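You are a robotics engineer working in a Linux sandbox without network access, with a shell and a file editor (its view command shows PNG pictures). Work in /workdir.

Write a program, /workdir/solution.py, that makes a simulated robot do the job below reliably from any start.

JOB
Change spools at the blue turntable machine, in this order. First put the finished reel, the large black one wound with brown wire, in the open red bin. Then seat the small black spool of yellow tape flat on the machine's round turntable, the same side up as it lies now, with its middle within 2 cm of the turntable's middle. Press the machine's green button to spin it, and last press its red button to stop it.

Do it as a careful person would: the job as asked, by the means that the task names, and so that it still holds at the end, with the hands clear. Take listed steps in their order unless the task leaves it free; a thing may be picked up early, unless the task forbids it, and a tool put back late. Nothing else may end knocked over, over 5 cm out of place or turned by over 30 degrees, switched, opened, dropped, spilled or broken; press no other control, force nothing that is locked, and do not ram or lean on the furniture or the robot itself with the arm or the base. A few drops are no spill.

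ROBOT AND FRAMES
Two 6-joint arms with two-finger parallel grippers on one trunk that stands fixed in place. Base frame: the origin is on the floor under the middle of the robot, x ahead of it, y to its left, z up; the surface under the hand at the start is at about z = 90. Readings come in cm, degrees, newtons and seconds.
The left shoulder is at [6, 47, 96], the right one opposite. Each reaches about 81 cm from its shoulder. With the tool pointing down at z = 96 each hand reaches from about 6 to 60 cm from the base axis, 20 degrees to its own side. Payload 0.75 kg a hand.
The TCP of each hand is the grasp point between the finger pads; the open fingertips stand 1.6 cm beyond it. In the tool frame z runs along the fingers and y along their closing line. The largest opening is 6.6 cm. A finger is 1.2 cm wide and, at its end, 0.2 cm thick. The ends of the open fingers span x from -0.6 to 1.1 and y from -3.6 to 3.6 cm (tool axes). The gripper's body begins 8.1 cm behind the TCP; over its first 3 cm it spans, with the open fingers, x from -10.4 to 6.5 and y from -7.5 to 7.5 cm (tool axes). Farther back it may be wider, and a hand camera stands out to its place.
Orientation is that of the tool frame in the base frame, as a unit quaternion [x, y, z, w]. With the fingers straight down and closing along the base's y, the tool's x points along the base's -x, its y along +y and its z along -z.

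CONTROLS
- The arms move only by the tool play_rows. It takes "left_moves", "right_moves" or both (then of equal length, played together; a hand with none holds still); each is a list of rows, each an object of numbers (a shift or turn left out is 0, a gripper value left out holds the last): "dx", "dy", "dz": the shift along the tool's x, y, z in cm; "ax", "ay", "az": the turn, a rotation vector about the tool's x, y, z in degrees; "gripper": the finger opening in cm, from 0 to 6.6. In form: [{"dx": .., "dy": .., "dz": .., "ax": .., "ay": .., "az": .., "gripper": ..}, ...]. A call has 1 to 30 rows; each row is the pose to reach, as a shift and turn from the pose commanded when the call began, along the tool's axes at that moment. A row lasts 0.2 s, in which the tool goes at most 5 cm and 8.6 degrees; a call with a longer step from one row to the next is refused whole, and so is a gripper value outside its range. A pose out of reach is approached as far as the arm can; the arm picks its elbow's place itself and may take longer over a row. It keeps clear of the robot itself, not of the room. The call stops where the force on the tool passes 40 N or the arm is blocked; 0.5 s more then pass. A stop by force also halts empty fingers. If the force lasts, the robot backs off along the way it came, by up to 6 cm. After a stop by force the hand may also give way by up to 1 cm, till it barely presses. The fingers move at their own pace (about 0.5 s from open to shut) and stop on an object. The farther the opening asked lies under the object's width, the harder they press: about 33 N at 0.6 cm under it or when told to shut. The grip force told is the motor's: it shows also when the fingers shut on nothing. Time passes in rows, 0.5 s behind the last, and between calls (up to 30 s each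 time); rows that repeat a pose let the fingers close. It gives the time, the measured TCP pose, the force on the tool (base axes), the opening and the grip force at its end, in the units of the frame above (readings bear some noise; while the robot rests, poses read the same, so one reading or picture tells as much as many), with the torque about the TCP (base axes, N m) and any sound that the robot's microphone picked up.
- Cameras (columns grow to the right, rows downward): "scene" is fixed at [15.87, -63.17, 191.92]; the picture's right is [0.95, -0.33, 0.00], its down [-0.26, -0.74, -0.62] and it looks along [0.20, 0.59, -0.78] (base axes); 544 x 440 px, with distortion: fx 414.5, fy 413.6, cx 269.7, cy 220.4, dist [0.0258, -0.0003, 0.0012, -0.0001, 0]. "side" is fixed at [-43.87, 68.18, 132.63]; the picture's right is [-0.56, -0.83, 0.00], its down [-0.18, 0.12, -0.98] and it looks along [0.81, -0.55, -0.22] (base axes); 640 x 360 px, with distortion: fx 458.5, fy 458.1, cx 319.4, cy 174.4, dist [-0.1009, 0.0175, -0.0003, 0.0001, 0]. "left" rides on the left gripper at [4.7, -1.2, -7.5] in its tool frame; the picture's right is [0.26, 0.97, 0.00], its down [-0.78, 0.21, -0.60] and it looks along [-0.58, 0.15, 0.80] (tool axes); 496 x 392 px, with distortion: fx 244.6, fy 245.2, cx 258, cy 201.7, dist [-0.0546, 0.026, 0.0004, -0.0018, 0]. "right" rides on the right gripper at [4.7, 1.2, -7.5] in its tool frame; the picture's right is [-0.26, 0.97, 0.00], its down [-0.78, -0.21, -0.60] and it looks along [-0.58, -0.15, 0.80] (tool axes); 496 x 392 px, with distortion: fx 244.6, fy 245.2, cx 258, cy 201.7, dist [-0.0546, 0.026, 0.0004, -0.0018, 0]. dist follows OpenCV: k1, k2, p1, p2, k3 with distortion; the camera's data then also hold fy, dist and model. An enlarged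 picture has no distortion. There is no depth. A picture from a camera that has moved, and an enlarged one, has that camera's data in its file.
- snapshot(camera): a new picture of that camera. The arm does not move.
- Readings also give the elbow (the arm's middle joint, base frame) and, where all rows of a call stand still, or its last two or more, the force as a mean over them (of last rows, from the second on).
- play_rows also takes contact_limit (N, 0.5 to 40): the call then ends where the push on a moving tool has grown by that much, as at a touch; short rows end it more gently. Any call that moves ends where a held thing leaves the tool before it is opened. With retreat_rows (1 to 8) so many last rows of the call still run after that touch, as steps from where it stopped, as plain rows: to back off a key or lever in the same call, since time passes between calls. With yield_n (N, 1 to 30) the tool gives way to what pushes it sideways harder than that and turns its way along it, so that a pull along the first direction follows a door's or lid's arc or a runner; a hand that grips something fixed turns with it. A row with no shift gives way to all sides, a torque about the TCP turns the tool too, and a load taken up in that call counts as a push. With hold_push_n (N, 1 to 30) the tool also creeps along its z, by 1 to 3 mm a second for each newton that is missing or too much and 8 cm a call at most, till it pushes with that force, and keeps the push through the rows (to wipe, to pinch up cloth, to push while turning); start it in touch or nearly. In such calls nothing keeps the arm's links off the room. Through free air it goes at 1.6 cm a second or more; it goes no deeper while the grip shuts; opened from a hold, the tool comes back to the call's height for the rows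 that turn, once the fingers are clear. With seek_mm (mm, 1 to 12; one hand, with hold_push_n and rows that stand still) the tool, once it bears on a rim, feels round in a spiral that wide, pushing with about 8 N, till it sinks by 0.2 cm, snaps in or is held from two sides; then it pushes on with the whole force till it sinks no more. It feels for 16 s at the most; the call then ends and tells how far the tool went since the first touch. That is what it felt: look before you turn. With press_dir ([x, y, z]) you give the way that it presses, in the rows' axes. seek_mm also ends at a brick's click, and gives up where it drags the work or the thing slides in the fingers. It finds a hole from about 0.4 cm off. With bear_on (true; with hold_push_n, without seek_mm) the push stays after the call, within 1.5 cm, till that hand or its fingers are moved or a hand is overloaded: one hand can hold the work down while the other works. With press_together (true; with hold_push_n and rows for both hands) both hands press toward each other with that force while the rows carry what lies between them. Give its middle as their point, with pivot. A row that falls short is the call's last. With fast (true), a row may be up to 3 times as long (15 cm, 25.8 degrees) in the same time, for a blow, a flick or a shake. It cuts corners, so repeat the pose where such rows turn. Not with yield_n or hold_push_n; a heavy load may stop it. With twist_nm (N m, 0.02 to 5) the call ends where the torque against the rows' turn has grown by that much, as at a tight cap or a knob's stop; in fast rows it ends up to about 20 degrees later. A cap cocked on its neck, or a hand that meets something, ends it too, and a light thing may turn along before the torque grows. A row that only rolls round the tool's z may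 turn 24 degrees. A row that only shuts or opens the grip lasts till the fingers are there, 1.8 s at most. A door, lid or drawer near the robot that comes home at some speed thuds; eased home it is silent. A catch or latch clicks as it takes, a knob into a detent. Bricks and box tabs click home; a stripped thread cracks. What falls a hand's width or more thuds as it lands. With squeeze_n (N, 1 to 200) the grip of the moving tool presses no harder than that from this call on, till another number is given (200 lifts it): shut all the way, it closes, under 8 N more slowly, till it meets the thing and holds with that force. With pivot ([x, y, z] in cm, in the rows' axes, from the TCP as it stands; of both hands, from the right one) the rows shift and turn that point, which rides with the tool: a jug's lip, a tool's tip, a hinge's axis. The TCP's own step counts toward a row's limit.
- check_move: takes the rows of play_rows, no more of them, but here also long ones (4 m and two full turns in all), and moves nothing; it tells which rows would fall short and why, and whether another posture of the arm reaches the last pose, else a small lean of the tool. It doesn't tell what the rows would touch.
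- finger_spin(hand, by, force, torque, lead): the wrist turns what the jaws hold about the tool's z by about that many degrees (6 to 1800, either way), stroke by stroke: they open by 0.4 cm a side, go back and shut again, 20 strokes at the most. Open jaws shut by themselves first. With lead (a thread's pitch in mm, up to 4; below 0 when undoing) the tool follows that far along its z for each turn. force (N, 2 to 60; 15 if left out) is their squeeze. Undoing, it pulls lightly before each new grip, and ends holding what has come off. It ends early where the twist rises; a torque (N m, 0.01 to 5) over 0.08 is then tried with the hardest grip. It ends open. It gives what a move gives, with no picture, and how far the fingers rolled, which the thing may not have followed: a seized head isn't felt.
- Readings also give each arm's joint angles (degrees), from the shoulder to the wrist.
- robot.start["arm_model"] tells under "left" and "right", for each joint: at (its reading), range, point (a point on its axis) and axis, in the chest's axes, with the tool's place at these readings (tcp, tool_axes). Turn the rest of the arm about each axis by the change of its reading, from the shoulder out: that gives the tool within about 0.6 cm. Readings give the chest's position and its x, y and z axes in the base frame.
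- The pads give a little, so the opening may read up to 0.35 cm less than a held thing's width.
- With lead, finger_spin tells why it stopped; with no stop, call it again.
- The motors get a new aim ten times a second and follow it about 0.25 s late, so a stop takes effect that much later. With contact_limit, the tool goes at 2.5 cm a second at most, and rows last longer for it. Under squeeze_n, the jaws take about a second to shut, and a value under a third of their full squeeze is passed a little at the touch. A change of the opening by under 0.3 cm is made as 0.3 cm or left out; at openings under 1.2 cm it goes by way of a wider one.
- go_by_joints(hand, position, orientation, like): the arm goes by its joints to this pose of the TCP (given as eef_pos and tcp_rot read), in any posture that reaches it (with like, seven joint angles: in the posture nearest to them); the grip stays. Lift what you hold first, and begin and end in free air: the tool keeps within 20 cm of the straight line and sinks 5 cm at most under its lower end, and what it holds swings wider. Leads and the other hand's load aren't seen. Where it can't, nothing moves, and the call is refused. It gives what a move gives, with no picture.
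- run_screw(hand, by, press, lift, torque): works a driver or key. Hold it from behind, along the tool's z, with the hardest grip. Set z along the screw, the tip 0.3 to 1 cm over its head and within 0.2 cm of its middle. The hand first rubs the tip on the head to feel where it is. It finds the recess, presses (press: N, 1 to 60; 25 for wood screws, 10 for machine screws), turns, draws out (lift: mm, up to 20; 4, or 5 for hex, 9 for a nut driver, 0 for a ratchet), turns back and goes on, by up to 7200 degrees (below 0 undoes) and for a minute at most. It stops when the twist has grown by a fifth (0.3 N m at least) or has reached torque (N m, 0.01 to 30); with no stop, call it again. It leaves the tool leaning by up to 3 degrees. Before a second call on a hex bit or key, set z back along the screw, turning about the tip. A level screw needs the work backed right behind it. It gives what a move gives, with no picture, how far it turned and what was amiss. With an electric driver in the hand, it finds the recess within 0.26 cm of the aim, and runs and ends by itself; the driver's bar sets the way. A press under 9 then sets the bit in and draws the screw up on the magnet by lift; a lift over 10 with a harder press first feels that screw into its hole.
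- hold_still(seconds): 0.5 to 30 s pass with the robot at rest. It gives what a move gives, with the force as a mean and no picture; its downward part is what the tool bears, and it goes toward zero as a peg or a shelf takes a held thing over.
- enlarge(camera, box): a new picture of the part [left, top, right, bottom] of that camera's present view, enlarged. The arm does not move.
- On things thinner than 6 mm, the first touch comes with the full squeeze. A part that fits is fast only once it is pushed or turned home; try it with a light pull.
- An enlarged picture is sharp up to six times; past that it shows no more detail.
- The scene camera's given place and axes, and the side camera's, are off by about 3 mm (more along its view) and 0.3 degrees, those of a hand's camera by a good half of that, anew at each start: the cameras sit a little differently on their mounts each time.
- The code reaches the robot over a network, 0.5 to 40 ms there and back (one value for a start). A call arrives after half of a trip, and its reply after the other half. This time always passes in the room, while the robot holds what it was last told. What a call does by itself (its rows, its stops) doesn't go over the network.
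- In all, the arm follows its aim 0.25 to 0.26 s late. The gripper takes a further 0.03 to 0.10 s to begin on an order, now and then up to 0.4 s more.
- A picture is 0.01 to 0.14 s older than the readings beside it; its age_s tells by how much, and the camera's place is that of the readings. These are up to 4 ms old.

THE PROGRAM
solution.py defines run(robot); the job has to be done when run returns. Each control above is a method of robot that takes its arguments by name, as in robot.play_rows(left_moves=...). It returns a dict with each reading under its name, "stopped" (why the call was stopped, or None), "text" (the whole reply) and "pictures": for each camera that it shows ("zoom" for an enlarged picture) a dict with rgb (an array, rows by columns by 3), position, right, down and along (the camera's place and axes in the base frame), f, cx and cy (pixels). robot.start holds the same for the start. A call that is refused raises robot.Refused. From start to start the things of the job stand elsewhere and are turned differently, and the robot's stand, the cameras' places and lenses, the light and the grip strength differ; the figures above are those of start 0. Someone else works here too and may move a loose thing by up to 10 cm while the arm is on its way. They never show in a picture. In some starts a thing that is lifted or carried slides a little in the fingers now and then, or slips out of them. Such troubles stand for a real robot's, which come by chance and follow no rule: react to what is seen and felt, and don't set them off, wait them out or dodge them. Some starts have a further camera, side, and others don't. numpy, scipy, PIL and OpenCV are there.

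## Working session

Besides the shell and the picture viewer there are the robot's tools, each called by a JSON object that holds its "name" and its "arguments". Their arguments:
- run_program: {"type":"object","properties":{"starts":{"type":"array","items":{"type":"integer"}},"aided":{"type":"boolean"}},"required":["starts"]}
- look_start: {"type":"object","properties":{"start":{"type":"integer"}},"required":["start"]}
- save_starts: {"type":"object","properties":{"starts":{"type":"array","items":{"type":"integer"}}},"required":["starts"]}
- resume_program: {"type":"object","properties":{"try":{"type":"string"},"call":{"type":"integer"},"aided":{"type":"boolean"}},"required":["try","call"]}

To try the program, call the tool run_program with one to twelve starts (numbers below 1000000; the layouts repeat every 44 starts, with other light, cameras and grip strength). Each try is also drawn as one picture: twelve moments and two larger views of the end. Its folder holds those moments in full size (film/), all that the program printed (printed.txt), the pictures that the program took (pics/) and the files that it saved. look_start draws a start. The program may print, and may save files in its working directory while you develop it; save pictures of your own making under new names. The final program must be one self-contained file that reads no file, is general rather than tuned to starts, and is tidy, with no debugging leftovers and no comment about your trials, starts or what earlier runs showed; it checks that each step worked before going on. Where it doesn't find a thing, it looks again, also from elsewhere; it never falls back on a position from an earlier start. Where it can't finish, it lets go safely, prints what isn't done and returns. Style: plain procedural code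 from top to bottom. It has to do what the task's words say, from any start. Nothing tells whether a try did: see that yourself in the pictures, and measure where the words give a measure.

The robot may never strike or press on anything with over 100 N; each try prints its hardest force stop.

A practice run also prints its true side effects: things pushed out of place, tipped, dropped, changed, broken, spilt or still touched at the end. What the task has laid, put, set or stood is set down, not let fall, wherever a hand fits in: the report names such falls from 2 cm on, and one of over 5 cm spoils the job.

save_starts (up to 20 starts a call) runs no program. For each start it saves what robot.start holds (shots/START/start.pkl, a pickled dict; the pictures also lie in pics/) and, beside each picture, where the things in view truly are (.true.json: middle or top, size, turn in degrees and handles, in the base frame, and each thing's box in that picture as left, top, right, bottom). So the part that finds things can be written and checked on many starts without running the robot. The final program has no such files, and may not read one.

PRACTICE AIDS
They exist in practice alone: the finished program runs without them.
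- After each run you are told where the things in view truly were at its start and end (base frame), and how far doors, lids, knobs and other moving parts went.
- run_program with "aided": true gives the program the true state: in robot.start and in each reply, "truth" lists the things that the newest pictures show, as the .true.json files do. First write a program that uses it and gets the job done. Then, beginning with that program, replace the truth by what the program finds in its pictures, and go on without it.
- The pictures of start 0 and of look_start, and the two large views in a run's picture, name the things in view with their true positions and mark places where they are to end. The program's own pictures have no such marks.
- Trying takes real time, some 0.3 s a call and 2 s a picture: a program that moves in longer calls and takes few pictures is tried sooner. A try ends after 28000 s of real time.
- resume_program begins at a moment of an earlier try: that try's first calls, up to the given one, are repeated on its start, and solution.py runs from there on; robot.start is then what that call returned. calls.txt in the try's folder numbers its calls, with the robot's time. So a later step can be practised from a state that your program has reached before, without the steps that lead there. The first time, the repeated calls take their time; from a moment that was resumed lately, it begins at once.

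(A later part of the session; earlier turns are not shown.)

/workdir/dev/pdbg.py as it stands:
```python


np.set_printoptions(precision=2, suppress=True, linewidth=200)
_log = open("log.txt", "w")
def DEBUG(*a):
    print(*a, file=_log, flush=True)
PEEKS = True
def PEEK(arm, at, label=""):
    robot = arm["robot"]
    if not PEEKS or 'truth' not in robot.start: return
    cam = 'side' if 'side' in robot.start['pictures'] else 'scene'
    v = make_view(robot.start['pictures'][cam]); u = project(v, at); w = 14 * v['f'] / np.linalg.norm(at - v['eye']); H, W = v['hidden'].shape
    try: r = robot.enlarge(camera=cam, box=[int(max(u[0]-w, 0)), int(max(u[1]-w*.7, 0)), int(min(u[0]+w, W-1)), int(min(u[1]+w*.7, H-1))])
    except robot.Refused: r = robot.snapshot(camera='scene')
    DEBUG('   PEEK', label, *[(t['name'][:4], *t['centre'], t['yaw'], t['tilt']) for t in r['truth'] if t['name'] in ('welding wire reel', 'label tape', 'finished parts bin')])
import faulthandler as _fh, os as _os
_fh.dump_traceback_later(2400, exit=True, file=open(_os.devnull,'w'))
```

View /workdir/v/a.png

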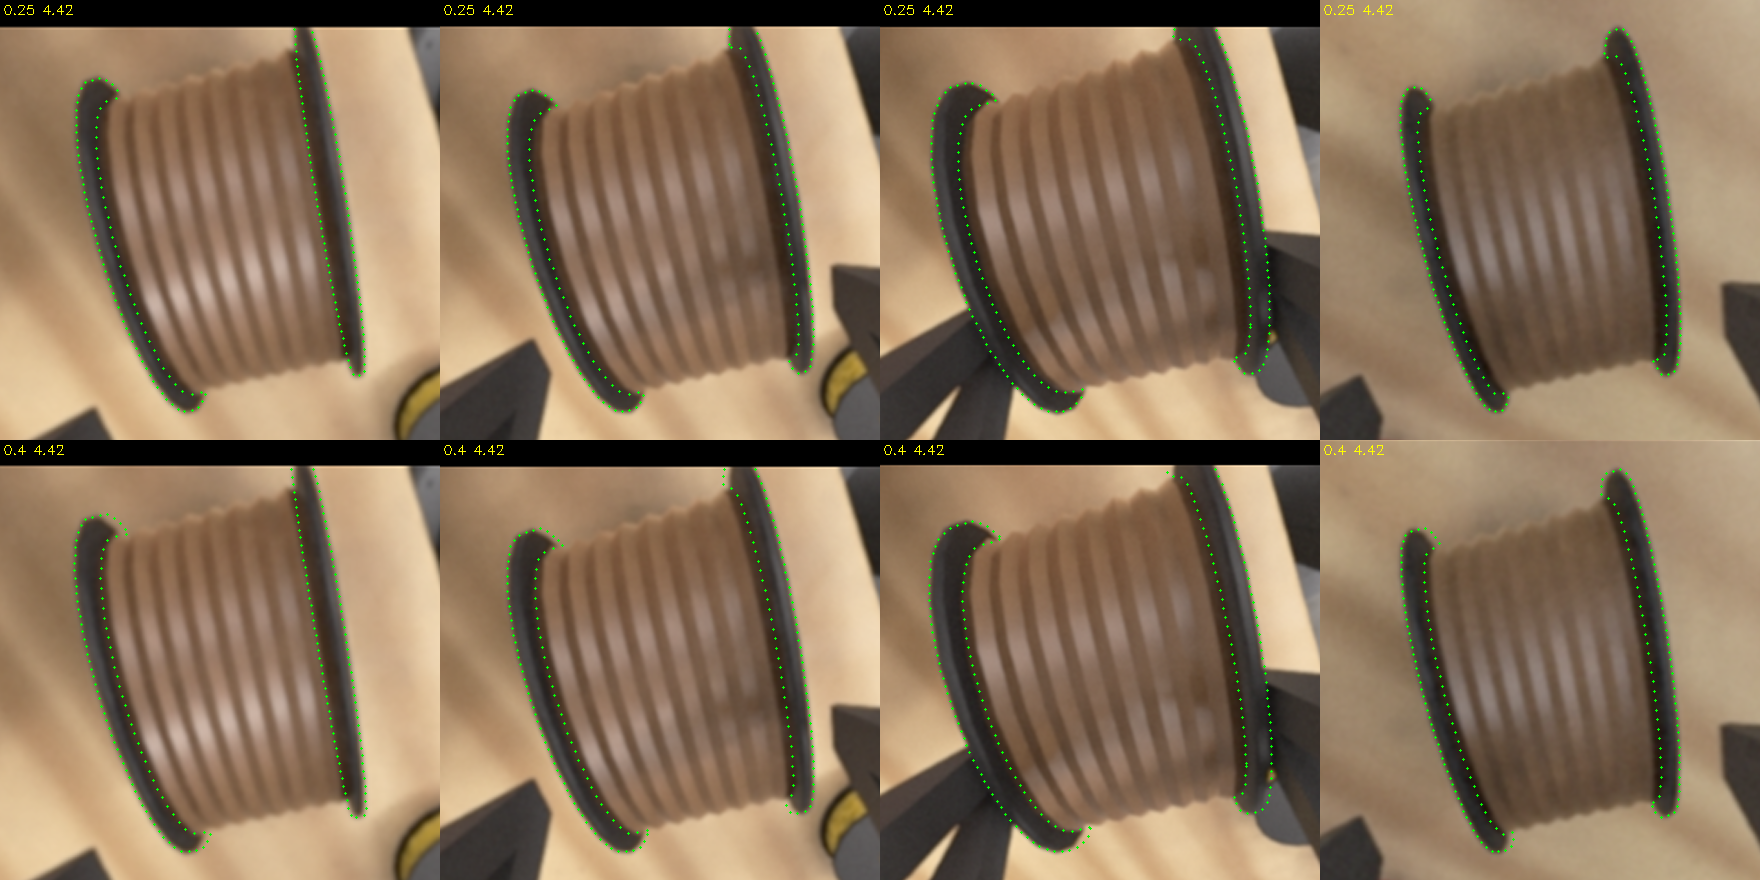

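```bash
cd /workdir; ls dev; wc -l dev/*.py; cat dev/build.sh; cat dev/p1_see.py
```

```text
build.sh
common.py
dbg.py
e1.py
e2.py
e3.py
e4.py
e5.py
e6.py
e7.py
e8.py
e9.py
fitlag.py
lay.py
lib0.py
m1.py
m2.py
m3.py
m4.py
mock.py
mont.py
mp.py
ov.py
p1_see.py
p2_move.py
p3_plan.py
p4_stub.py
p5_job.py
pdbg.py
stats.py
summ.py
t_balls.py
t_bin.py
t_col.py
t_find.py
t_finger.py
t_mach.py
t_mach2.py
t_spool.py
t_stand.py
t_wind.py
   19 dev/common.py
   22 dev/dbg.py
   20 dev/e1.py
   14 dev/e2.py
   12 dev/e3.py
   30 dev/e4.py
   38 dev/e5.py
   42 dev/e6.py
   70 dev/e7.py
   25 dev/e8.py
   48 dev/e9.py
   27 dev/fitlag.py
   15 dev/lay.py
   66 dev/lib0.py
    9 dev/m1.py
   16 dev/m2.py
   22 dev/m3.py
   13 dev/m4.py
   43 dev/mock.py
   10 dev/mont.py
   11 dev/mp.py
   18 dev/ov.py
  263 dev/p1_see.py
  182 dev/p2_move.py
  126 dev/p3_plan.py
   49 dev/p4_stub.py
  249 dev/p5_job.py
   17 dev/pdbg.py
   26 dev/stats.py
   10 dev/summ.py
   15 dev/t_balls.py
   16 dev/t_bin.py
   12 dev/t_col.py
   24 dev/t_find.py
   36 dev/t_finger.py
   11 dev/t_mach.py
   25 dev/t_mach2.py
   19 dev/t_spool.py
   13 dev/t_stand.py
   17 dev/t_wind.py
 1700 total
#!/bin/bash
cd /workdir; cat dev/p1_see.py dev/p2_move.py dev/p3_plan.py dev/pdbg.py "$@" > solution.py; python3 -m py_compile solution.py
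import cv2
import numpy as np
from scipy.interpolate import interp1d
from scipy.ndimage import map_coordinates
from scipy.spatial.transform import Rotation

# ---------------------------------------------------------------- shapes (cm)
# A shape is a list of convex parts, each with the kind of its surface.
MARKED, PLAIN, HIDDEN = 1, 2, 3
UP = np.array([0.0, 0.0, 1.0])
LEVEL, QUARTER = Rotation.identity(), Rotation.from_euler("y", 90, degrees=True)
BENCH, DECK, PLATE = 90.0, 100.0, 101.7
# Rings in a picture, as shares of an outline's size, and how much the shape's colour counts on each.
SOLID, HOLLOW = ((0.4, 0.3), (0.8, 0.7), (1.25, -1.0)), ((0.5, -0.3), (0.92, -0.7), (1.12, 1.0))


def unit(vectors):
    return vectors / (np.linalg.norm(vectors, axis=-1, keepdims=True) + 1e-9)


def bearing(vectors):
    return np.degrees(np.arctan2(vectors[..., 1], vectors[..., 0]))


def toward(headings):
    return np.stack([np.cos(np.radians(headings)), np.sin(np.radians(headings)), 0 * headings], -1)


def yawed(headings):
    return Rotation.from_rotvec(np.multiply.outer(headings, UP), degrees=True)


def choices(*ranges):
    """Every combination of the ranges' values, as one flat array for each range."""
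    return [grid.ravel().astype(float) for grid in np.meshgrid(*ranges, indexing="ij")]


def disc(radius, low, high, corners=36):
    turn = np.linspace(0, 2 * np.pi, corners, endpoint=False)
    return np.array([[radius * np.cos(a), radius * np.sin(a), z] for z in (low, high) for a in turn])


def block(xs, ys, zs):
    return np.array([[x, y, z] for x in xs for y in ys for z in zs], float)


def spool(radius, height, wound, winding):
    """A spool about its middle, with the mouth of its hub toward z."""
    half = height / 2
    parts = [(disc(radius, -half, 0.25 - half), MARKED), (disc(wound, 0.25 - half, half - 0.25), PLAIN),
             (disc(radius, half - 0.25, half), MARKED)]
    return dict(colour="black", winding=winding, parts=parts, size=(radius, half), hull=disc(radius, -half, half, 12),
                rings=SOLID)


def open_bin():
    """The bin about its middle, with x from its low front, which bears a label, to its back."""
    side = [(-8.5, -3.75), (-8.5, -0.35), (-5.1, 3.75), (8.5, 3.75), (8.5, -3.75)]
    walls = [np.array([[x, way * y, z] for x, z in side for y in (4.95, 5.25)]) for way in (1, -1)]
    plates = [block(xs, (-5.25, 5.25), (-3.75, top)) for xs, top in (((-8.5, 8.5), -3.45), ((8.2, 8.5), 3.75),
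                                                                     ((-8.5, -8.2), -0.35))]
    label = block((-8.51, -8.5), (-4.8, 4.8), (-3.65, -0.55))
    return dict(colour="red", parts=[(part, MARKED) for part in walls + plates] + [(label, HIDDEN)],
                size=(8.5, 5.25, 3.75), hull=np.vstack(walls), rings=SOLID)


def turntable_machine():
    """The machine about the middle of its turntable's plate, with its buttons toward -x."""
    parts = [(block((-27.6, 27.6), (-25.4, 25.4), (-10.6, DECK - PLATE)), MARKED), (disc(21.35, -0.2, 0.85), PLAIN),
             (block((-27.8, -27.7), (-25.4, 25.4), (-11.7, -2.2)), HIDDEN)]
    return dict(colour="blue", parts=parts, hull=disc(21.3, 0, 0, 24), rings=HOLLOW)


SHAPES = {"reel": spool(4.96, 6.0, 4.42, "brown"), "tape": spool(3.16, 2.8, 2.83, "yellow"), "bin": open_bin(),
          "machine": turntable_machine()}
BUTTONS = {"green": np.array([-29.3, -13.6, -6.7]), "red": np.array([-29.3, -18.4, -6.7])}

# One finger in the tool frame, y counted from its gripping edge: sections from the tip upward.
FINGER = [(1.6, (-0.15, 0.84), (0.0, 0.2)), (-2.0, (-1.4, 1.56), (0.32, 1.75)),
          (-4.3, (-2.2, 2.8), (0.5, 2.7)), (-5.3, (-2.2, 2.8), (0.4, 2.8)), (-6.6, (-1.8, 1.7), (0.5, 2.8))]


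def finger_parts(opening, sections=FINGER):
    rings = [block(xs, ys, [z]) + [0, opening / 2, 0] for z, xs, ys in sections]
    return [(np.vstack(pair) * [1, side, 1], MARKED) for side in (1, -1) for pair in zip(rings, rings[1:])]


# ---------------------------------------------------------------- pictures
def make_view(picture):
    """A picture as an undistorted pinhole view."""
    rgb = np.ascontiguousarray(picture["rgb"])
    f, cx, cy = picture["f"], picture["cx"], picture["cy"]
    if picture.get("dist") is not None:
        given = np.array([[f, 0, cx], [0, picture.get("fy", f), cy], [0, 0, 1]])
        wanted = np.array([[f, 0, cx], [0, f, cy], [0, 0, 1]])
        maps = cv2.initUndistortRectifyMap(given, np.array(picture["dist"], float), None, wanted,
                                           rgb.shape[1::-1], cv2.CV_32FC1)
        rgb = cv2.remap(rgb, *maps, cv2.INTER_CUBIC, borderMode=cv2.BORDER_REPLICATE)
    axes = Rotation.from_matrix([picture["right"], picture["down"], picture["along"]]).as_matrix()
    return dict(rgb=cv2.GaussianBlur(rgb.astype(np.float32), (0, 0), 0.7), eye=np.array(picture["position"], float),
                axes=axes, f=f, centre=np.array([cx, cy]), hidden=np.zeros(rgb.shape[:2], np.uint8))


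def project(view, points):
    local = (np.asarray(points, float) - view["eye"]) @ view["axes"].T
    return view["centre"] + view["f"] * local[..., :2] / np.maximum(local[..., 2:], 0.3)


def rays(view, pixels):
    flat = (np.asarray(pixels, float) - view["centre"]) / view["f"]
    along = np.concatenate([flat, np.ones_like(flat[..., :1])], -1) @ view["axes"]
    return along / np.linalg.norm(along, axis=-1, keepdims=True)


def on_plane(view, pixels, height):
    along = rays(view, pixels)
    return view["eye"] + along * (height - view["eye"][2]) / np.minimum(along[..., 2:], -1e-3)


def sample(image, pixels, order=1, outside=0):
    return map_coordinates(image, [pixels[..., 1], pixels[..., 0]], order=order, cval=outside)


def fill_hull(canvas, pixels, value):
    hull = cv2.convexHull(np.clip(pixels, -2e4, 2e4).astype(np.float32), returnPoints=False)[:, 0]
    cv2.fillConvexPoly(canvas, np.round(np.clip(pixels[hull], -2e4, 2e4) * 16).astype(np.int32), value, shift=4)
    return hull


def hide(view, parts, pos, rot):
    """Marks what these parts cover as not to be judged."""
    cover = np.zeros_like(view["hidden"])
    for corners, _ in parts:
        fill_hull(cover, project(view, pos + rot.apply(corners)), 1)
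    view["hidden"] |= cv2.dilate(cover, np.ones((7, 7), np.uint8))


def ramp(value, low, high):
    return np.clip((value - low) / (high - low), 0, 1)


def colour(view, name):
    """How well each pixel has that colour, from 0 to 1."""
    if name not in view:
        r, g, b = np.moveaxis(view["rgb"], 2, 0)
        most, least = view["rgb"].max(2), view["rgb"].min(2)
        if name == "black":
            fit = ramp(most, 95, 70) * ramp(most - least - 0.15 * most, 18, 8)
        elif name == "red":
            fit = ramp((r - g) / (r + g + 10), 0.3, 0.45) * ramp((g - b) / (r + 10), 0.22, 0.14)
        elif name == "blue":
            fit = ramp((b - r) / (b + r + 10), 0.1, 0.2)
        elif name == "green":
            fit = ramp((g - np.maximum(r, b)) / (g + 10), 0.1, 0.2)
        elif name == "yellow":
            fit = ramp((g - b) / (r + 10), 0.36, 0.46) * ramp(g / (r + 1), 0.6, 0.68)
        else:
            fit = ramp((r - b) / (r + 10), 0.12, 0.22) * ramp(g / (r + 1), 0.9, 0.84) * ramp(g / (r + 1), 0.4, 0.5)
            wood = np.percentile(r[fit >= fit.max()], 70)
            fit *= ramp(r / (wood + 1), 0.68, 0.54)
        view[name] = fit.astype(np.float32)
    return view[name]


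# ---------------------------------------------------------------- fitting a shape's outline
def draw_shape(view, parts, pos, rot):
    """The kind of surface at each pixel, and the parts' outlines as closed chains of their corners."""
    canvas = np.zeros_like(view["hidden"])
    chains = []
    eye = rot.inv().apply(view["eye"] - pos)
    for corners, kind in sorted(parts, key=lambda part: -np.linalg.norm(part[0].mean(0) - eye)):
        chains.append(corners[fill_hull(canvas, project(view, pos + rot.apply(corners)), kind)])
    canvas[view["hidden"] > 0] = HIDDEN
    return canvas, chains


def outline(view, parts, pos, rot):
    """Points of the shape on the visible border of its marked surfaces, with outward normals in the picture."""
    canvas, chains = draw_shape(view, parts, pos, rot)
    points, normals = [], []
    for chain in chains:
        pixels = project(view, pos + rot.apply(chain))
        steps = np.roll(pixels, -1, 0) - pixels
        lengths = np.linalg.norm(steps, axis=1) + 1e-9
        ends = np.cumsum(lengths)
        places = np.arange(0, ends[-1] - 1e-6, np.clip(ends[-1] / 100, 1.5, max(6, ends[-1] / 600)))
        side = np.searchsorted(ends, places, side="right")
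        share = (1 - (ends[side] - places) / lengths[side])[:, None]
        points.append(chain[side] * (1 - share) + np.roll(chain, -1, 0)[side] * share)
        normals.append(steps[side][:, ::-1] * [1, -1] / lengths[side, None])
    points, normals = np.vstack(points), np.vstack(normals)
    pixels = project(view, pos + rot.apply(points))
    behind, ahead = (sample(canvas, pixels + way * normals, 0, HIDDEN) for way in (-1.6, 1.6))
    keep = ((behind == MARKED) != (ahead == MARKED)) & (behind != HIDDEN) & (ahead != HIDDEN)
    return points[keep], (normals * np.where(behind == MARKED, 1, -1)[:, None])[keep]


def find_edges(view, name, pixels, normals, reach):
    """For each pixel, how far along its normal the colour ends, and whether such an edge is there."""
    steps = np.arange(-reach - 3, reach + 3.1, 0.5)
    lines = pixels[:, None] + steps[:, None] * normals[:, None]
    shade = np.stack([sample(view["rgb"][..., k], lines) for k in range(3)], -1)
    match = sample(colour(view, name), lines)
    seen = sample(view["hidden"], lines, 0, 1) == 0
    slope = np.linalg.norm(shade[:, 7:-5] - shade[:, 5:-7], axis=2)
    drop = np.maximum(match[:, :-12], match[:, 2:-10]) - np.minimum(match[:, 12:], match[:, 10:-2])
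    score = np.minimum(slope, 12 + 0.3 * slope) * (drop > 0.4) * seen[:, :-12] * seen[:, 12:]
    score[:, 1:-1] *= (slope[:, 1:-1] >= slope[:, 2:]) & (slope[:, 1:-1] >= slope[:, :-2])
    best = 1 + np.argmax((score / (1 + (steps[6:-6] / reach) ** 2))[:, 1:-1], 1)
    rows = np.arange(len(best))
    before, peak, after = (slope[rows, best + k] for k in (-1, 0, 1))
    fine = 0.25 * (after - before) / np.maximum(2 * peak - before - after, 1e-3)
    return steps[6:-6][best] + np.clip(fine, -0.5, 0.5), score[rows, best] > 4


def fit_shape(view, shape, pos, rot, shift_sd, turn_sd, reaches):
    """Moves a shape till its outline lies on the picture's edges.

    The spreads (cm, degrees; base axes) tell how far the guess may be off. Gives the pose and
    the share of the visible outline that found its edge.
    """
    spread = np.r_[np.broadcast_to(shift_sd, 3), np.radians(np.broadcast_to(turn_sd, 3))] + 1e-6
    move = np.zeros(6)

    def posed(move):
        return pos + move[:3], Rotation.from_rotvec(move[3:]) * rot

    def pixels_at(move, points):
        at, turned = posed(move)
        return project(view, at + turned.apply(points))

    support = 0.0
    for reach in reaches:
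        points, normals = outline(view, shape["parts"], *posed(move))
        if len(points) < 15:
            return pos, rot, 0.0
        pixels = pixels_at(move, points)
        offsets, found = find_edges(view, shape["colour"], pixels, normals, reach)
        edges = pixels + offsets[:, None] * normals
        slopes = np.stack([((pixels_at(move + 1e-3 * nudge, points) - pixels) * normals).sum(1) * 1e3
                           for nudge in np.eye(6)], 1)
        for width in np.geomspace(reach, max(reach / 4, 1.0), 4):
            gaps = ((edges - pixels_at(move, points)) * normals).sum(1)
            weighted = slopes.T * found / (1 + (gaps / width) ** 2) ** 2 * min(1, 40 / len(gaps)) / (0.6 * width) ** 2
            move += np.linalg.solve(weighted @ slopes + np.diag(spread ** -2.0), weighted @ gaps - move / spread ** 2)
        gaps = ((edges - pixels_at(move, points)) * normals).sum(1)
        support = float(np.mean(found & (np.abs(gaps) < 1.5 + 0.01 * np.ptp(pixels, axis=0).max())))
    return (*posed(move), support)


def likeness(view, shape, places, rot):
    """For each place, how well the picture has the shape's colours within its outline and not around it."""
    tint = np.maximum(colour(view, shape["colour"]), 0.8 * colour(view, shape.get("winding", shape["colour"])))
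    middles = project(view, places)[:, None]
    corners = project(view, places[:, None] + rot.apply(shape["hull"])) - middles
    rim = np.take_along_axis(corners, np.argmax(corners @ toward(np.arange(0, 360, 22.5))[:, :2].T, 1)[..., None], 1)
    rim = np.concatenate([rim, (rim + np.roll(rim, 1, 1)) / 2], 1)
    score = 0
    for scale, weight in shape["rings"]:
        pixels = middles + scale * rim
        seen = sample(view["hidden"], pixels, 0, 1) == 0
        score += weight * ((sample(tint, pixels, 0) - 0.5) * seen).sum(1) / np.maximum(seen.sum(1), 20)
    return score
```

```bash
cd /workdir; cat dev/p2_move.py; cat dev/p3_plan.py
```

```text
# ---------------------------------------------------------------- the arms
UPPER_ARM, FOREARM, HAND = 30.59, 30.0, 20.0
# Command minus reading of each joint at rest (degrees), after turning down and after turning up,
# and what the arm's weight adds to it as the upper arm leans out.
FIRST_LAG = [[-0.2, -1.45, -0.6, -0.15, -0.5, -0.25], [0.2, 0.25, 0.3, 0.35, 0.2, 0.25]]
SAG = np.array([[0, -1.6, 0, 0, 0, 0], [0, -0.55, 0, 0, 0, 0]])
SMALLEST_TURN = np.array([0.06, 0.1, 0.15, 0.4, 0.3, 0.5])


class Trouble(Exception):
    """A step did not work out."""


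def tool_turn(heading, tilt=0.0):
    """Fingers down, leaned by tilt to point toward the heading."""
    return Rotation.from_euler("ZY", np.stack(np.broadcast_arrays(heading, 180.0 - tilt), -1), degrees=True)


def joints_for(arm, pos, rot):
    """Waist, shoulder, elbow and wrist angles for a pose, and the wrist's distance from the shoulder."""
    wrist = pos - rot.apply([0, 0, HAND]) - arm["shoulder"]
    stretch = np.linalg.norm(wrist, axis=-1)
    span = np.clip(stretch, 1, UPPER_ARM + FOREARM - 0.01)
    waist, rise = np.arctan2(wrist[..., 1], wrist[..., 0]), np.arcsin(wrist[..., 2] / stretch)
    upper = rise + np.arccos((UPPER_ARM ** 2 + span ** 2 - FOREARM ** 2) / (2 * UPPER_ARM * span))
    fore = rise - np.arccos((FOREARM ** 2 + span ** 2 - UPPER_ARM ** 2) / (2 * FOREARM * span))
    in_hand = Rotation.from_euler("ZY", np.stack([waist, -fore], -1)).inv() * rot * QUARTER.inv()
    angles = np.concatenate([np.stack([waist, np.pi / 2 - upper, upper - fore], -1), in_hand.as_euler("XYX")], -1)
    return np.degrees(angles), stretch


def links_for(arm, joints):
    """Elbow, wrist, TCP and the tool's turn at these joint angles."""
    waist, lean, bend = np.moveaxis(np.radians(joints[..., :3]), -1, 0)

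    def link(length, slope):
        return length * np.stack([np.sin(slope) * np.cos(waist), np.sin(slope) * np.sin(waist), np.cos(slope)], -1)

    elbow = arm["shoulder"] + link(UPPER_ARM, lean)
    wrist = elbow + link(FOREARM, lean + bend)
    rot = (Rotation.from_euler("ZY", np.stack([waist, lean + bend - np.pi / 2], -1))
           * Rotation.from_euler("XYX", joints[..., 3:], degrees=True) * QUARTER)
    return elbow, wrist, wrist + rot.apply([0, 0, HAND]), rot


def take_readings(arm, reply):
    side = arm["side"]
    arm["pos"], arm["read_rot"] = np.array(reply[side + "_eef_pos"]), Rotation.from_quat(reply[side + "_tcp_rot"])
    arm["opening"] = reply[side + "_gripper_width"]
    arm["joints"] = joints_for(arm, arm["pos"], arm["read_rot"])[0]
    arm["reply"] = reply  # DEBUG


def make_arm(robot, side):
    start = robot.start
    shoulder = np.array(start["chest position"]) + np.array(start["arm_model"][side]["point"][1])
    arm = dict(robot=robot, side=side, shoulder=shoulder, lag=np.array(FIRST_LAG), lean=LEVEL, mount=np.zeros(3),
               holds=None)
    take_readings(arm, start)
    arm["aim"] = arm["pos"], arm["read_rot"]
    return arm


def renew_aim(arm):
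    """Commands the present pose outright, so that the pose from which rows count is known exactly."""
    arm["aim"] = arm["pos"], arm["read_rot"]
    take_readings(arm, arm["robot"].go_by_joints(hand=arm["side"], position=arm["pos"].tolist(),
                                                 orientation=arm["read_rot"].as_quat().tolist()))
    DEBUG("  renew", arm["side"], arm["pos"] - arm["aim"][0], joints_for(arm, *arm["aim"])[0] - arm["joints"])


def true_rot(arm):
    """The tool's turn as read, put right by what the hand's camera has shown."""
    return arm["lean"] * arm["read_rot"]


def send_rows(arm, poses, grip=None, **options):
    """Plays commanded poses, in as many calls as they need. Tells whether it was stopped."""
    chain = [arm["aim"]]
    for pos, rot in poses:
        last_pos, last_rot = chain[-1]
        turn = (last_rot.inv() * rot).as_rotvec()
        count = int(max(np.linalg.norm(pos - last_pos) / 4.5, np.degrees(np.linalg.norm(turn)) / 8)) + 1
        chain += [(last_pos + (pos - last_pos) * k / count, last_rot * Rotation.from_rotvec(turn * k / count))
                  for k in range(1, count + 1)]
    for first in range(0, len(chain) - 1, 20):
        (from_pos, from_rot), part = chain[first], chain[first + 1:first + 21]
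        steps = [np.r_[from_rot.inv().apply(pos - from_pos), (from_rot.inv() * rot).as_rotvec(degrees=True)]
                 for pos, rot in part]
        rows = [dict(zip(("dx", "dy", "dz", "ax", "ay", "az"), step.tolist())) for step in steps]
        if grip is not None:
            rows[0]["gripper"] = grip
        reply = arm["robot"].play_rows(**{arm["side"] + "_moves": rows}, **options)
        take_readings(arm, reply)
        arm["aim"] = (arm["pos"], arm["read_rot"]) if reply["stopped"] else part[-1]
        if reply["stopped"] and "contact_limit" in options:
            way = unit(part[-1][0] - from_pos)
            pos, rot = min(part, key=lambda pose: abs((pose[0] - arm["pos"]) @ way))
            arm["aim"] = pos + way * ((arm["pos"] - pos) @ way), rot
        if reply["stopped"]:
            DEBUG("  STOP", reply["stopped"][:110], reply[arm["side"] + "_ft_force"])
        if arm["holds"] and arm["opening"] < 2:
            name, arm["holds"] = arm["holds"], None
            raise Trouble(f"the {name} slipped out of the fingers")
        if reply["stopped"]:
            return True
    return False


def follow(arm, path, grip=None, **options):
    """Runs through joint angles, leading each joint by the lag that friction and weight give it.

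    The lags are then learnt anew from where the joints came to rest. Tells whether it was stopped.
    """
    last = arm["joints"]
    lead = joints_for(arm, *arm["aim"])[0] - last
    way = np.full(6, -1)
    poses = []
    for joints in path:
        turning = np.abs(joints - last) > SMALLEST_TURN
        way = np.where(turning, joints > last, way)
        lead = np.where(way >= 0, (arm["lag"] + SAG * np.sin(np.radians(joints[1])))[way, np.arange(6)], lead)
        last = np.where(turning, joints, last)
        poses.append(links_for(arm, joints + lead)[2:])
    if send_rows(arm, poses, grip, **options):
        return True
    for k in np.flatnonzero(way >= 0):
        arm["lag"][way[k], k] += np.clip(0.6 * (path[-1][k] - arm["joints"][k]), -0.5, 0.5)
    return False


def line(arm, pos, rot, step):
    """Joint angles along the straight way from the present pose."""
    turn = (true_rot(arm).inv() * rot).as_rotvec()
    count = int(max(np.linalg.norm(pos - arm["pos"]) / step, np.degrees(np.linalg.norm(turn)) / (2.5 * step))) + 1
    shares = np.arange(1, count + 1)[:, None] / count
    return joints_for(arm, arm["pos"] + shares * (pos - arm["pos"]),
                      arm["read_rot"] * Rotation.from_rotvec(shares * turn))[0]


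def miss(arm, pos):
    """How far the hand is from a place; its height counts less."""
    return np.abs((pos - arm["pos"]) * [1, 1, 0.6]).max()


def move(arm, pos, rot, step=1.0, within=np.inf, tries=3, grip=None):
    """Goes straight to a pose, and corrects till it is that near."""
    for _ in range(tries):
        if follow(arm, line(arm, pos, rot, step), grip):
            raise Trouble("the hand met something")
        DEBUG("  move", arm["side"], pos, "err", arm["pos"] - pos, (true_rot(arm) * rot.inv()).as_rotvec(degrees=True).round(1), arm["reply"][arm["side"] + "_ft_force"], "%.1f" % joints_for(arm, pos, rot)[1])
        if miss(arm, pos) < within:
            break


def set_grip(arm, opening):
    send_rows(arm, [arm["aim"]] * 3, opening)
    DEBUG("  grip", opening, arm["opening"], arm["reply"][arm["side"] + "_finger_force"], arm["pos"])


def hand_view(arm, picture=None):
    """A view from the hand's camera, put where it truly is, with the fingers masked."""
    view = make_view(picture or arm["robot"].snapshot(camera=arm["side"])["pictures"][arm["side"]])
    view["eye"] = arm["pos"] + arm["lean"].apply(view["eye"] - arm["pos"] - arm["read_rot"].apply(arm["mount"]))
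    view["axes"] = view["axes"] @ arm["lean"].as_matrix().T
    hide(view, finger_parts(arm["opening"]), arm["pos"], true_rot(arm))
    return view


def check_mount(arm, picture=None):
    """Measures how the camera sits on the hand, from the fingertips in its picture."""
    view = hand_view(arm, picture)
    view["hidden"][:] = 0
    hide(view, finger_parts(arm["opening"], FINGER[1:]), arm["pos"], true_rot(arm))
    tips = dict(parts=finger_parts(arm["opening"], FINGER[:2]), colour="black")
    pos, _, support = fit_shape(view, tips, arm["pos"], true_rot(arm), 0.2, 0, (12, 8, 4, 3))
    DEBUG("mount", arm["side"], true_rot(arm).inv().apply(pos - arm["pos"]), round(support, 2))
    if support > 0.7:
        arm["mount"] = arm["mount"] + true_rot(arm).inv().apply(pos - arm["pos"])
    return support > 0.7


# ---------------------------------------------------------------- keeping clear
# Balls (x, y, z, radius) that hold a finger, counted from its gripping edge, and the rest of the hand.
FINGER_BALLS = np.array([[0.35, 0.1, 1.15, 0.55], [0.25, 0.45, -0.1, 0.95], [0.1, 1.0, -2.2, 1.55],
                         [0.3, 1.5, -4.8, 2.3], [0.0, 1.5, -7.2, 1.8]])
HAND_BALLS = np.array([[0, y, -9.5, 1.9] for y in (-6, -3, 0, 3, 6)]
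                      + [[4.9, y, -7.9, 1.5] for y in (-1.2, 1.2)]
                      + [[-4.5, 0, -12, 3.0], [-8, 0, -11, 3.0], [0, 0, -12, 3.5], [0, 0, -16, 3.5]])
JOINT_RANGE = np.array([[-150, 150], [-95, 68], [10, 168], [-170, 170], [12, 122], [-170, 170]])
FULL_STRETCH, OPEN = 58.5, 6.6


def carried(pos, rot, points):
    """Points given in the frames of many poses, in the base frame."""
    return pos[..., None, :] + np.einsum("...ij,nj->...ni", rot.as_matrix(), points)


def arm_balls(arm, joints, opening, load=()):
    """Middles and radii of balls that hold the arm and the points of its load."""
    fingers = FINGER_BALLS + [0, opening / 2, 0, 0]
    balls = np.vstack([fingers, fingers * [1, -1, 1, 1], HAND_BALLS] + [np.r_[point, 0.2] for point in load])
    elbow, wrist, pos, rot = links_for(arm, joints)
    links = [a + (b - a) * share for a, b in ((wrist, elbow), (elbow, arm["shoulder"])) for share in np.arange(0, 1, 0.2)]
    return (np.concatenate([carried(pos, rot, balls[:, :3]), np.stack(links, -2)], -2),
            np.r_[balls[:, 3], np.full(len(links), 4.5)])


def solids(world, *without):
    """What stands on the bench, as boxes and drums: middle, turn and half sizes."""
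    found = [(*world[name], SHAPES[name]["size"]) for name in ("reel", "tape", "bin")
             if name in world and name not in without]
    if "machine" in world:
        pos, rot = world["machine"]
        back_of_bench = (pos + rot.apply([30, -90, 0]), rot, (20, 60, 11))
        found += [(pos + rot.apply([-0.9, 0, -6.7]), rot, (28.4, 25, 5)), (pos - UP, rot, (21.3, 1.9)), back_of_bench]
    return found


def gap_to(points, obstacles):
    gap = points[..., 2] - BENCH
    for pos, rot, size in obstacles:
        local = np.abs((points - pos) @ rot.as_matrix())
        if len(size) == 2:
            local = np.stack([np.hypot(local[..., 0], local[..., 1]), local[..., 2]], -1)
        beyond = local - size
        gap = np.minimum(gap, np.linalg.norm(np.maximum(beyond, 0), axis=-1) + np.minimum(beyond.max(-1), 0))
    return gap


def clearance(arm, joints, opening, obstacles, load=()):
    middles, radii = arm_balls(arm, joints, opening, load)
    return (gap_to(middles, obstacles) - radii).min(-1)


def awkwardness(arm, pos, rot, opening, obstacles, load=(), margin=2.0):
    """A cost for each pose: under 5 while it is well in reach and clear of things, over 10 when it is not."""
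    joints, stretch = joints_for(arm, pos, rot)
    room = np.minimum(joints - JOINT_RANGE[:, 0], JOINT_RANGE[:, 1] - joints).min(-1)
    gap = clearance(arm, joints, opening, obstacles, load)
    return (3 * ramp(stretch, 50, FULL_STRETCH) ** 2 + 10 * np.maximum(stretch - FULL_STRETCH, 0)
            + 2 * ramp(room, 20, 0) ** 2 + 2 * np.maximum(-room, 0) + np.abs(joints[..., 3::2]).sum(-1) / 250
            + 3 * ramp(gap, margin, 0) ** 2 + 20 * np.maximum(-gap, 0))


def lifted(arm, joints, height, inward):
    """The joints with the hand raised to at least that height and drawn in toward the shoulder."""
    _, wrist, pos, rot = links_for(arm, joints)
    wrist = wrist - arm["shoulder"]
    rise = np.maximum(height - pos[2], 0)
    out = np.linalg.norm(wrist[:2])
    limit = np.sqrt(np.maximum(56 ** 2 - (wrist[2] + rise) ** 2, 1))
    drawn_in = out - np.minimum(np.maximum(out - inward, min(out, 16)), np.where(rise > 0, limit, out))
    return joints_for(arm, pos + np.outer(rise, UP) - np.outer(drawn_in, unit(wrist * [1, 1, 0])), rot)[0]


def load_points(name, load):
    return load[0] + load[1].apply(SHAPES[name]["hull"]) if name else ()


def travel(arm, world, pos, rot, grip=None):
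    """Goes to a pose by the shortest way that keeps the arm and its load clear."""
    for _ in range(2):
        first, last = arm["joints"], joints_for(arm, pos, arm["lean"].inv() * rot)[0]
        heights, out_first, out_last = choices(BENCH + np.array([0, 6, 10, 14, 18, 22, 27, 33]), *[(0, 7, 15, 25)] * 2)
        stops = np.stack(np.broadcast_arrays(first, lifted(arm, first, heights, out_first),
                                             lifted(arm, last, heights, out_last), last), 1)
        joints = interp1d([0, 1, 4, 5], stops, axis=1)(np.linspace(0, 5, 41)).reshape(-1, 6)
        gap = clearance(arm, joints, max(arm["opening"], grip or 0), solids(world, arm["holds"]),
                        load_points(arm["holds"], arm.get("load"))).reshape(len(stops), -1)
        places = links_for(arm, joints)[2].reshape(len(stops), -1, 3)
        run = np.c_[np.zeros(len(stops)), np.cumsum(np.linalg.norm(np.diff(places, axis=1), axis=2), 1)]
        wanted = np.minimum(3.0, np.minimum(gap[:, :1] + 0.3 * run, gap[:, -1:] + 0.3 * (run[:, -1:] - run)))
        short = np.maximum(wanted - gap, 0).max(1)
        best = np.argmin(run[:, -1] + 40 * short)
        DEBUG("  travel", arm["side"], pos, "h", heights[best], out_first[best], out_last[best], "short %.1f gap %.1f" % (short[best], gap[best].min()), last.round(0))
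        if short[best] > 2.5:
            break
        path = []
        for a, b in zip(stops[best], stops[best, 1:]):
            length = max(np.linalg.norm(links_for(arm, a)[2] - links_for(arm, b)[2]), np.abs(b - a).max() / 1.8)
            path += list(np.linspace(a, b, int(length / (2.5 if arm["holds"] else 4)) + 2)[1:])
        if not follow(arm, path, grip):
            return
    raise Trouble("the arm found no free way")


def park(arm, world):
    """Draws the arm back, off the bench and out of the cameras' view."""
    heading = np.copysign(60.0, arm["shoulder"][1])
    place = arm["shoulder"] + 18 * toward(heading) + 14 * UP
    if miss(arm, place) > 5:
        arm["lean"] = LEVEL
        travel(arm, world, place, tool_turn(heading), grip=OPEN)
        renew_aim(arm)


def lower_to_touch(arm, expected, way=-UP):
    """Lowers the hand till what it holds meets something about that far down. Gives how far it sank."""
    start, rot = arm["pos"], true_rot(arm)
    move(arm, start + 0.7 * way, rot, 0.35)
    for depth, step in ((expected - 1.5, 0.5), (expected + 2, 0.25), (expected + 2, 0.25)):
        if (arm["pos"] - start) @ way < min(depth - 0.5, expected - 0.6):
            follow(arm, line(arm, start + depth * way, rot, step), contact_limit=8)
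            DEBUG("  lower", depth, arm["pos"] - start, arm["reply"][arm["side"] + "_ft_force"])
    return (arm["pos"] - start) @ way
```

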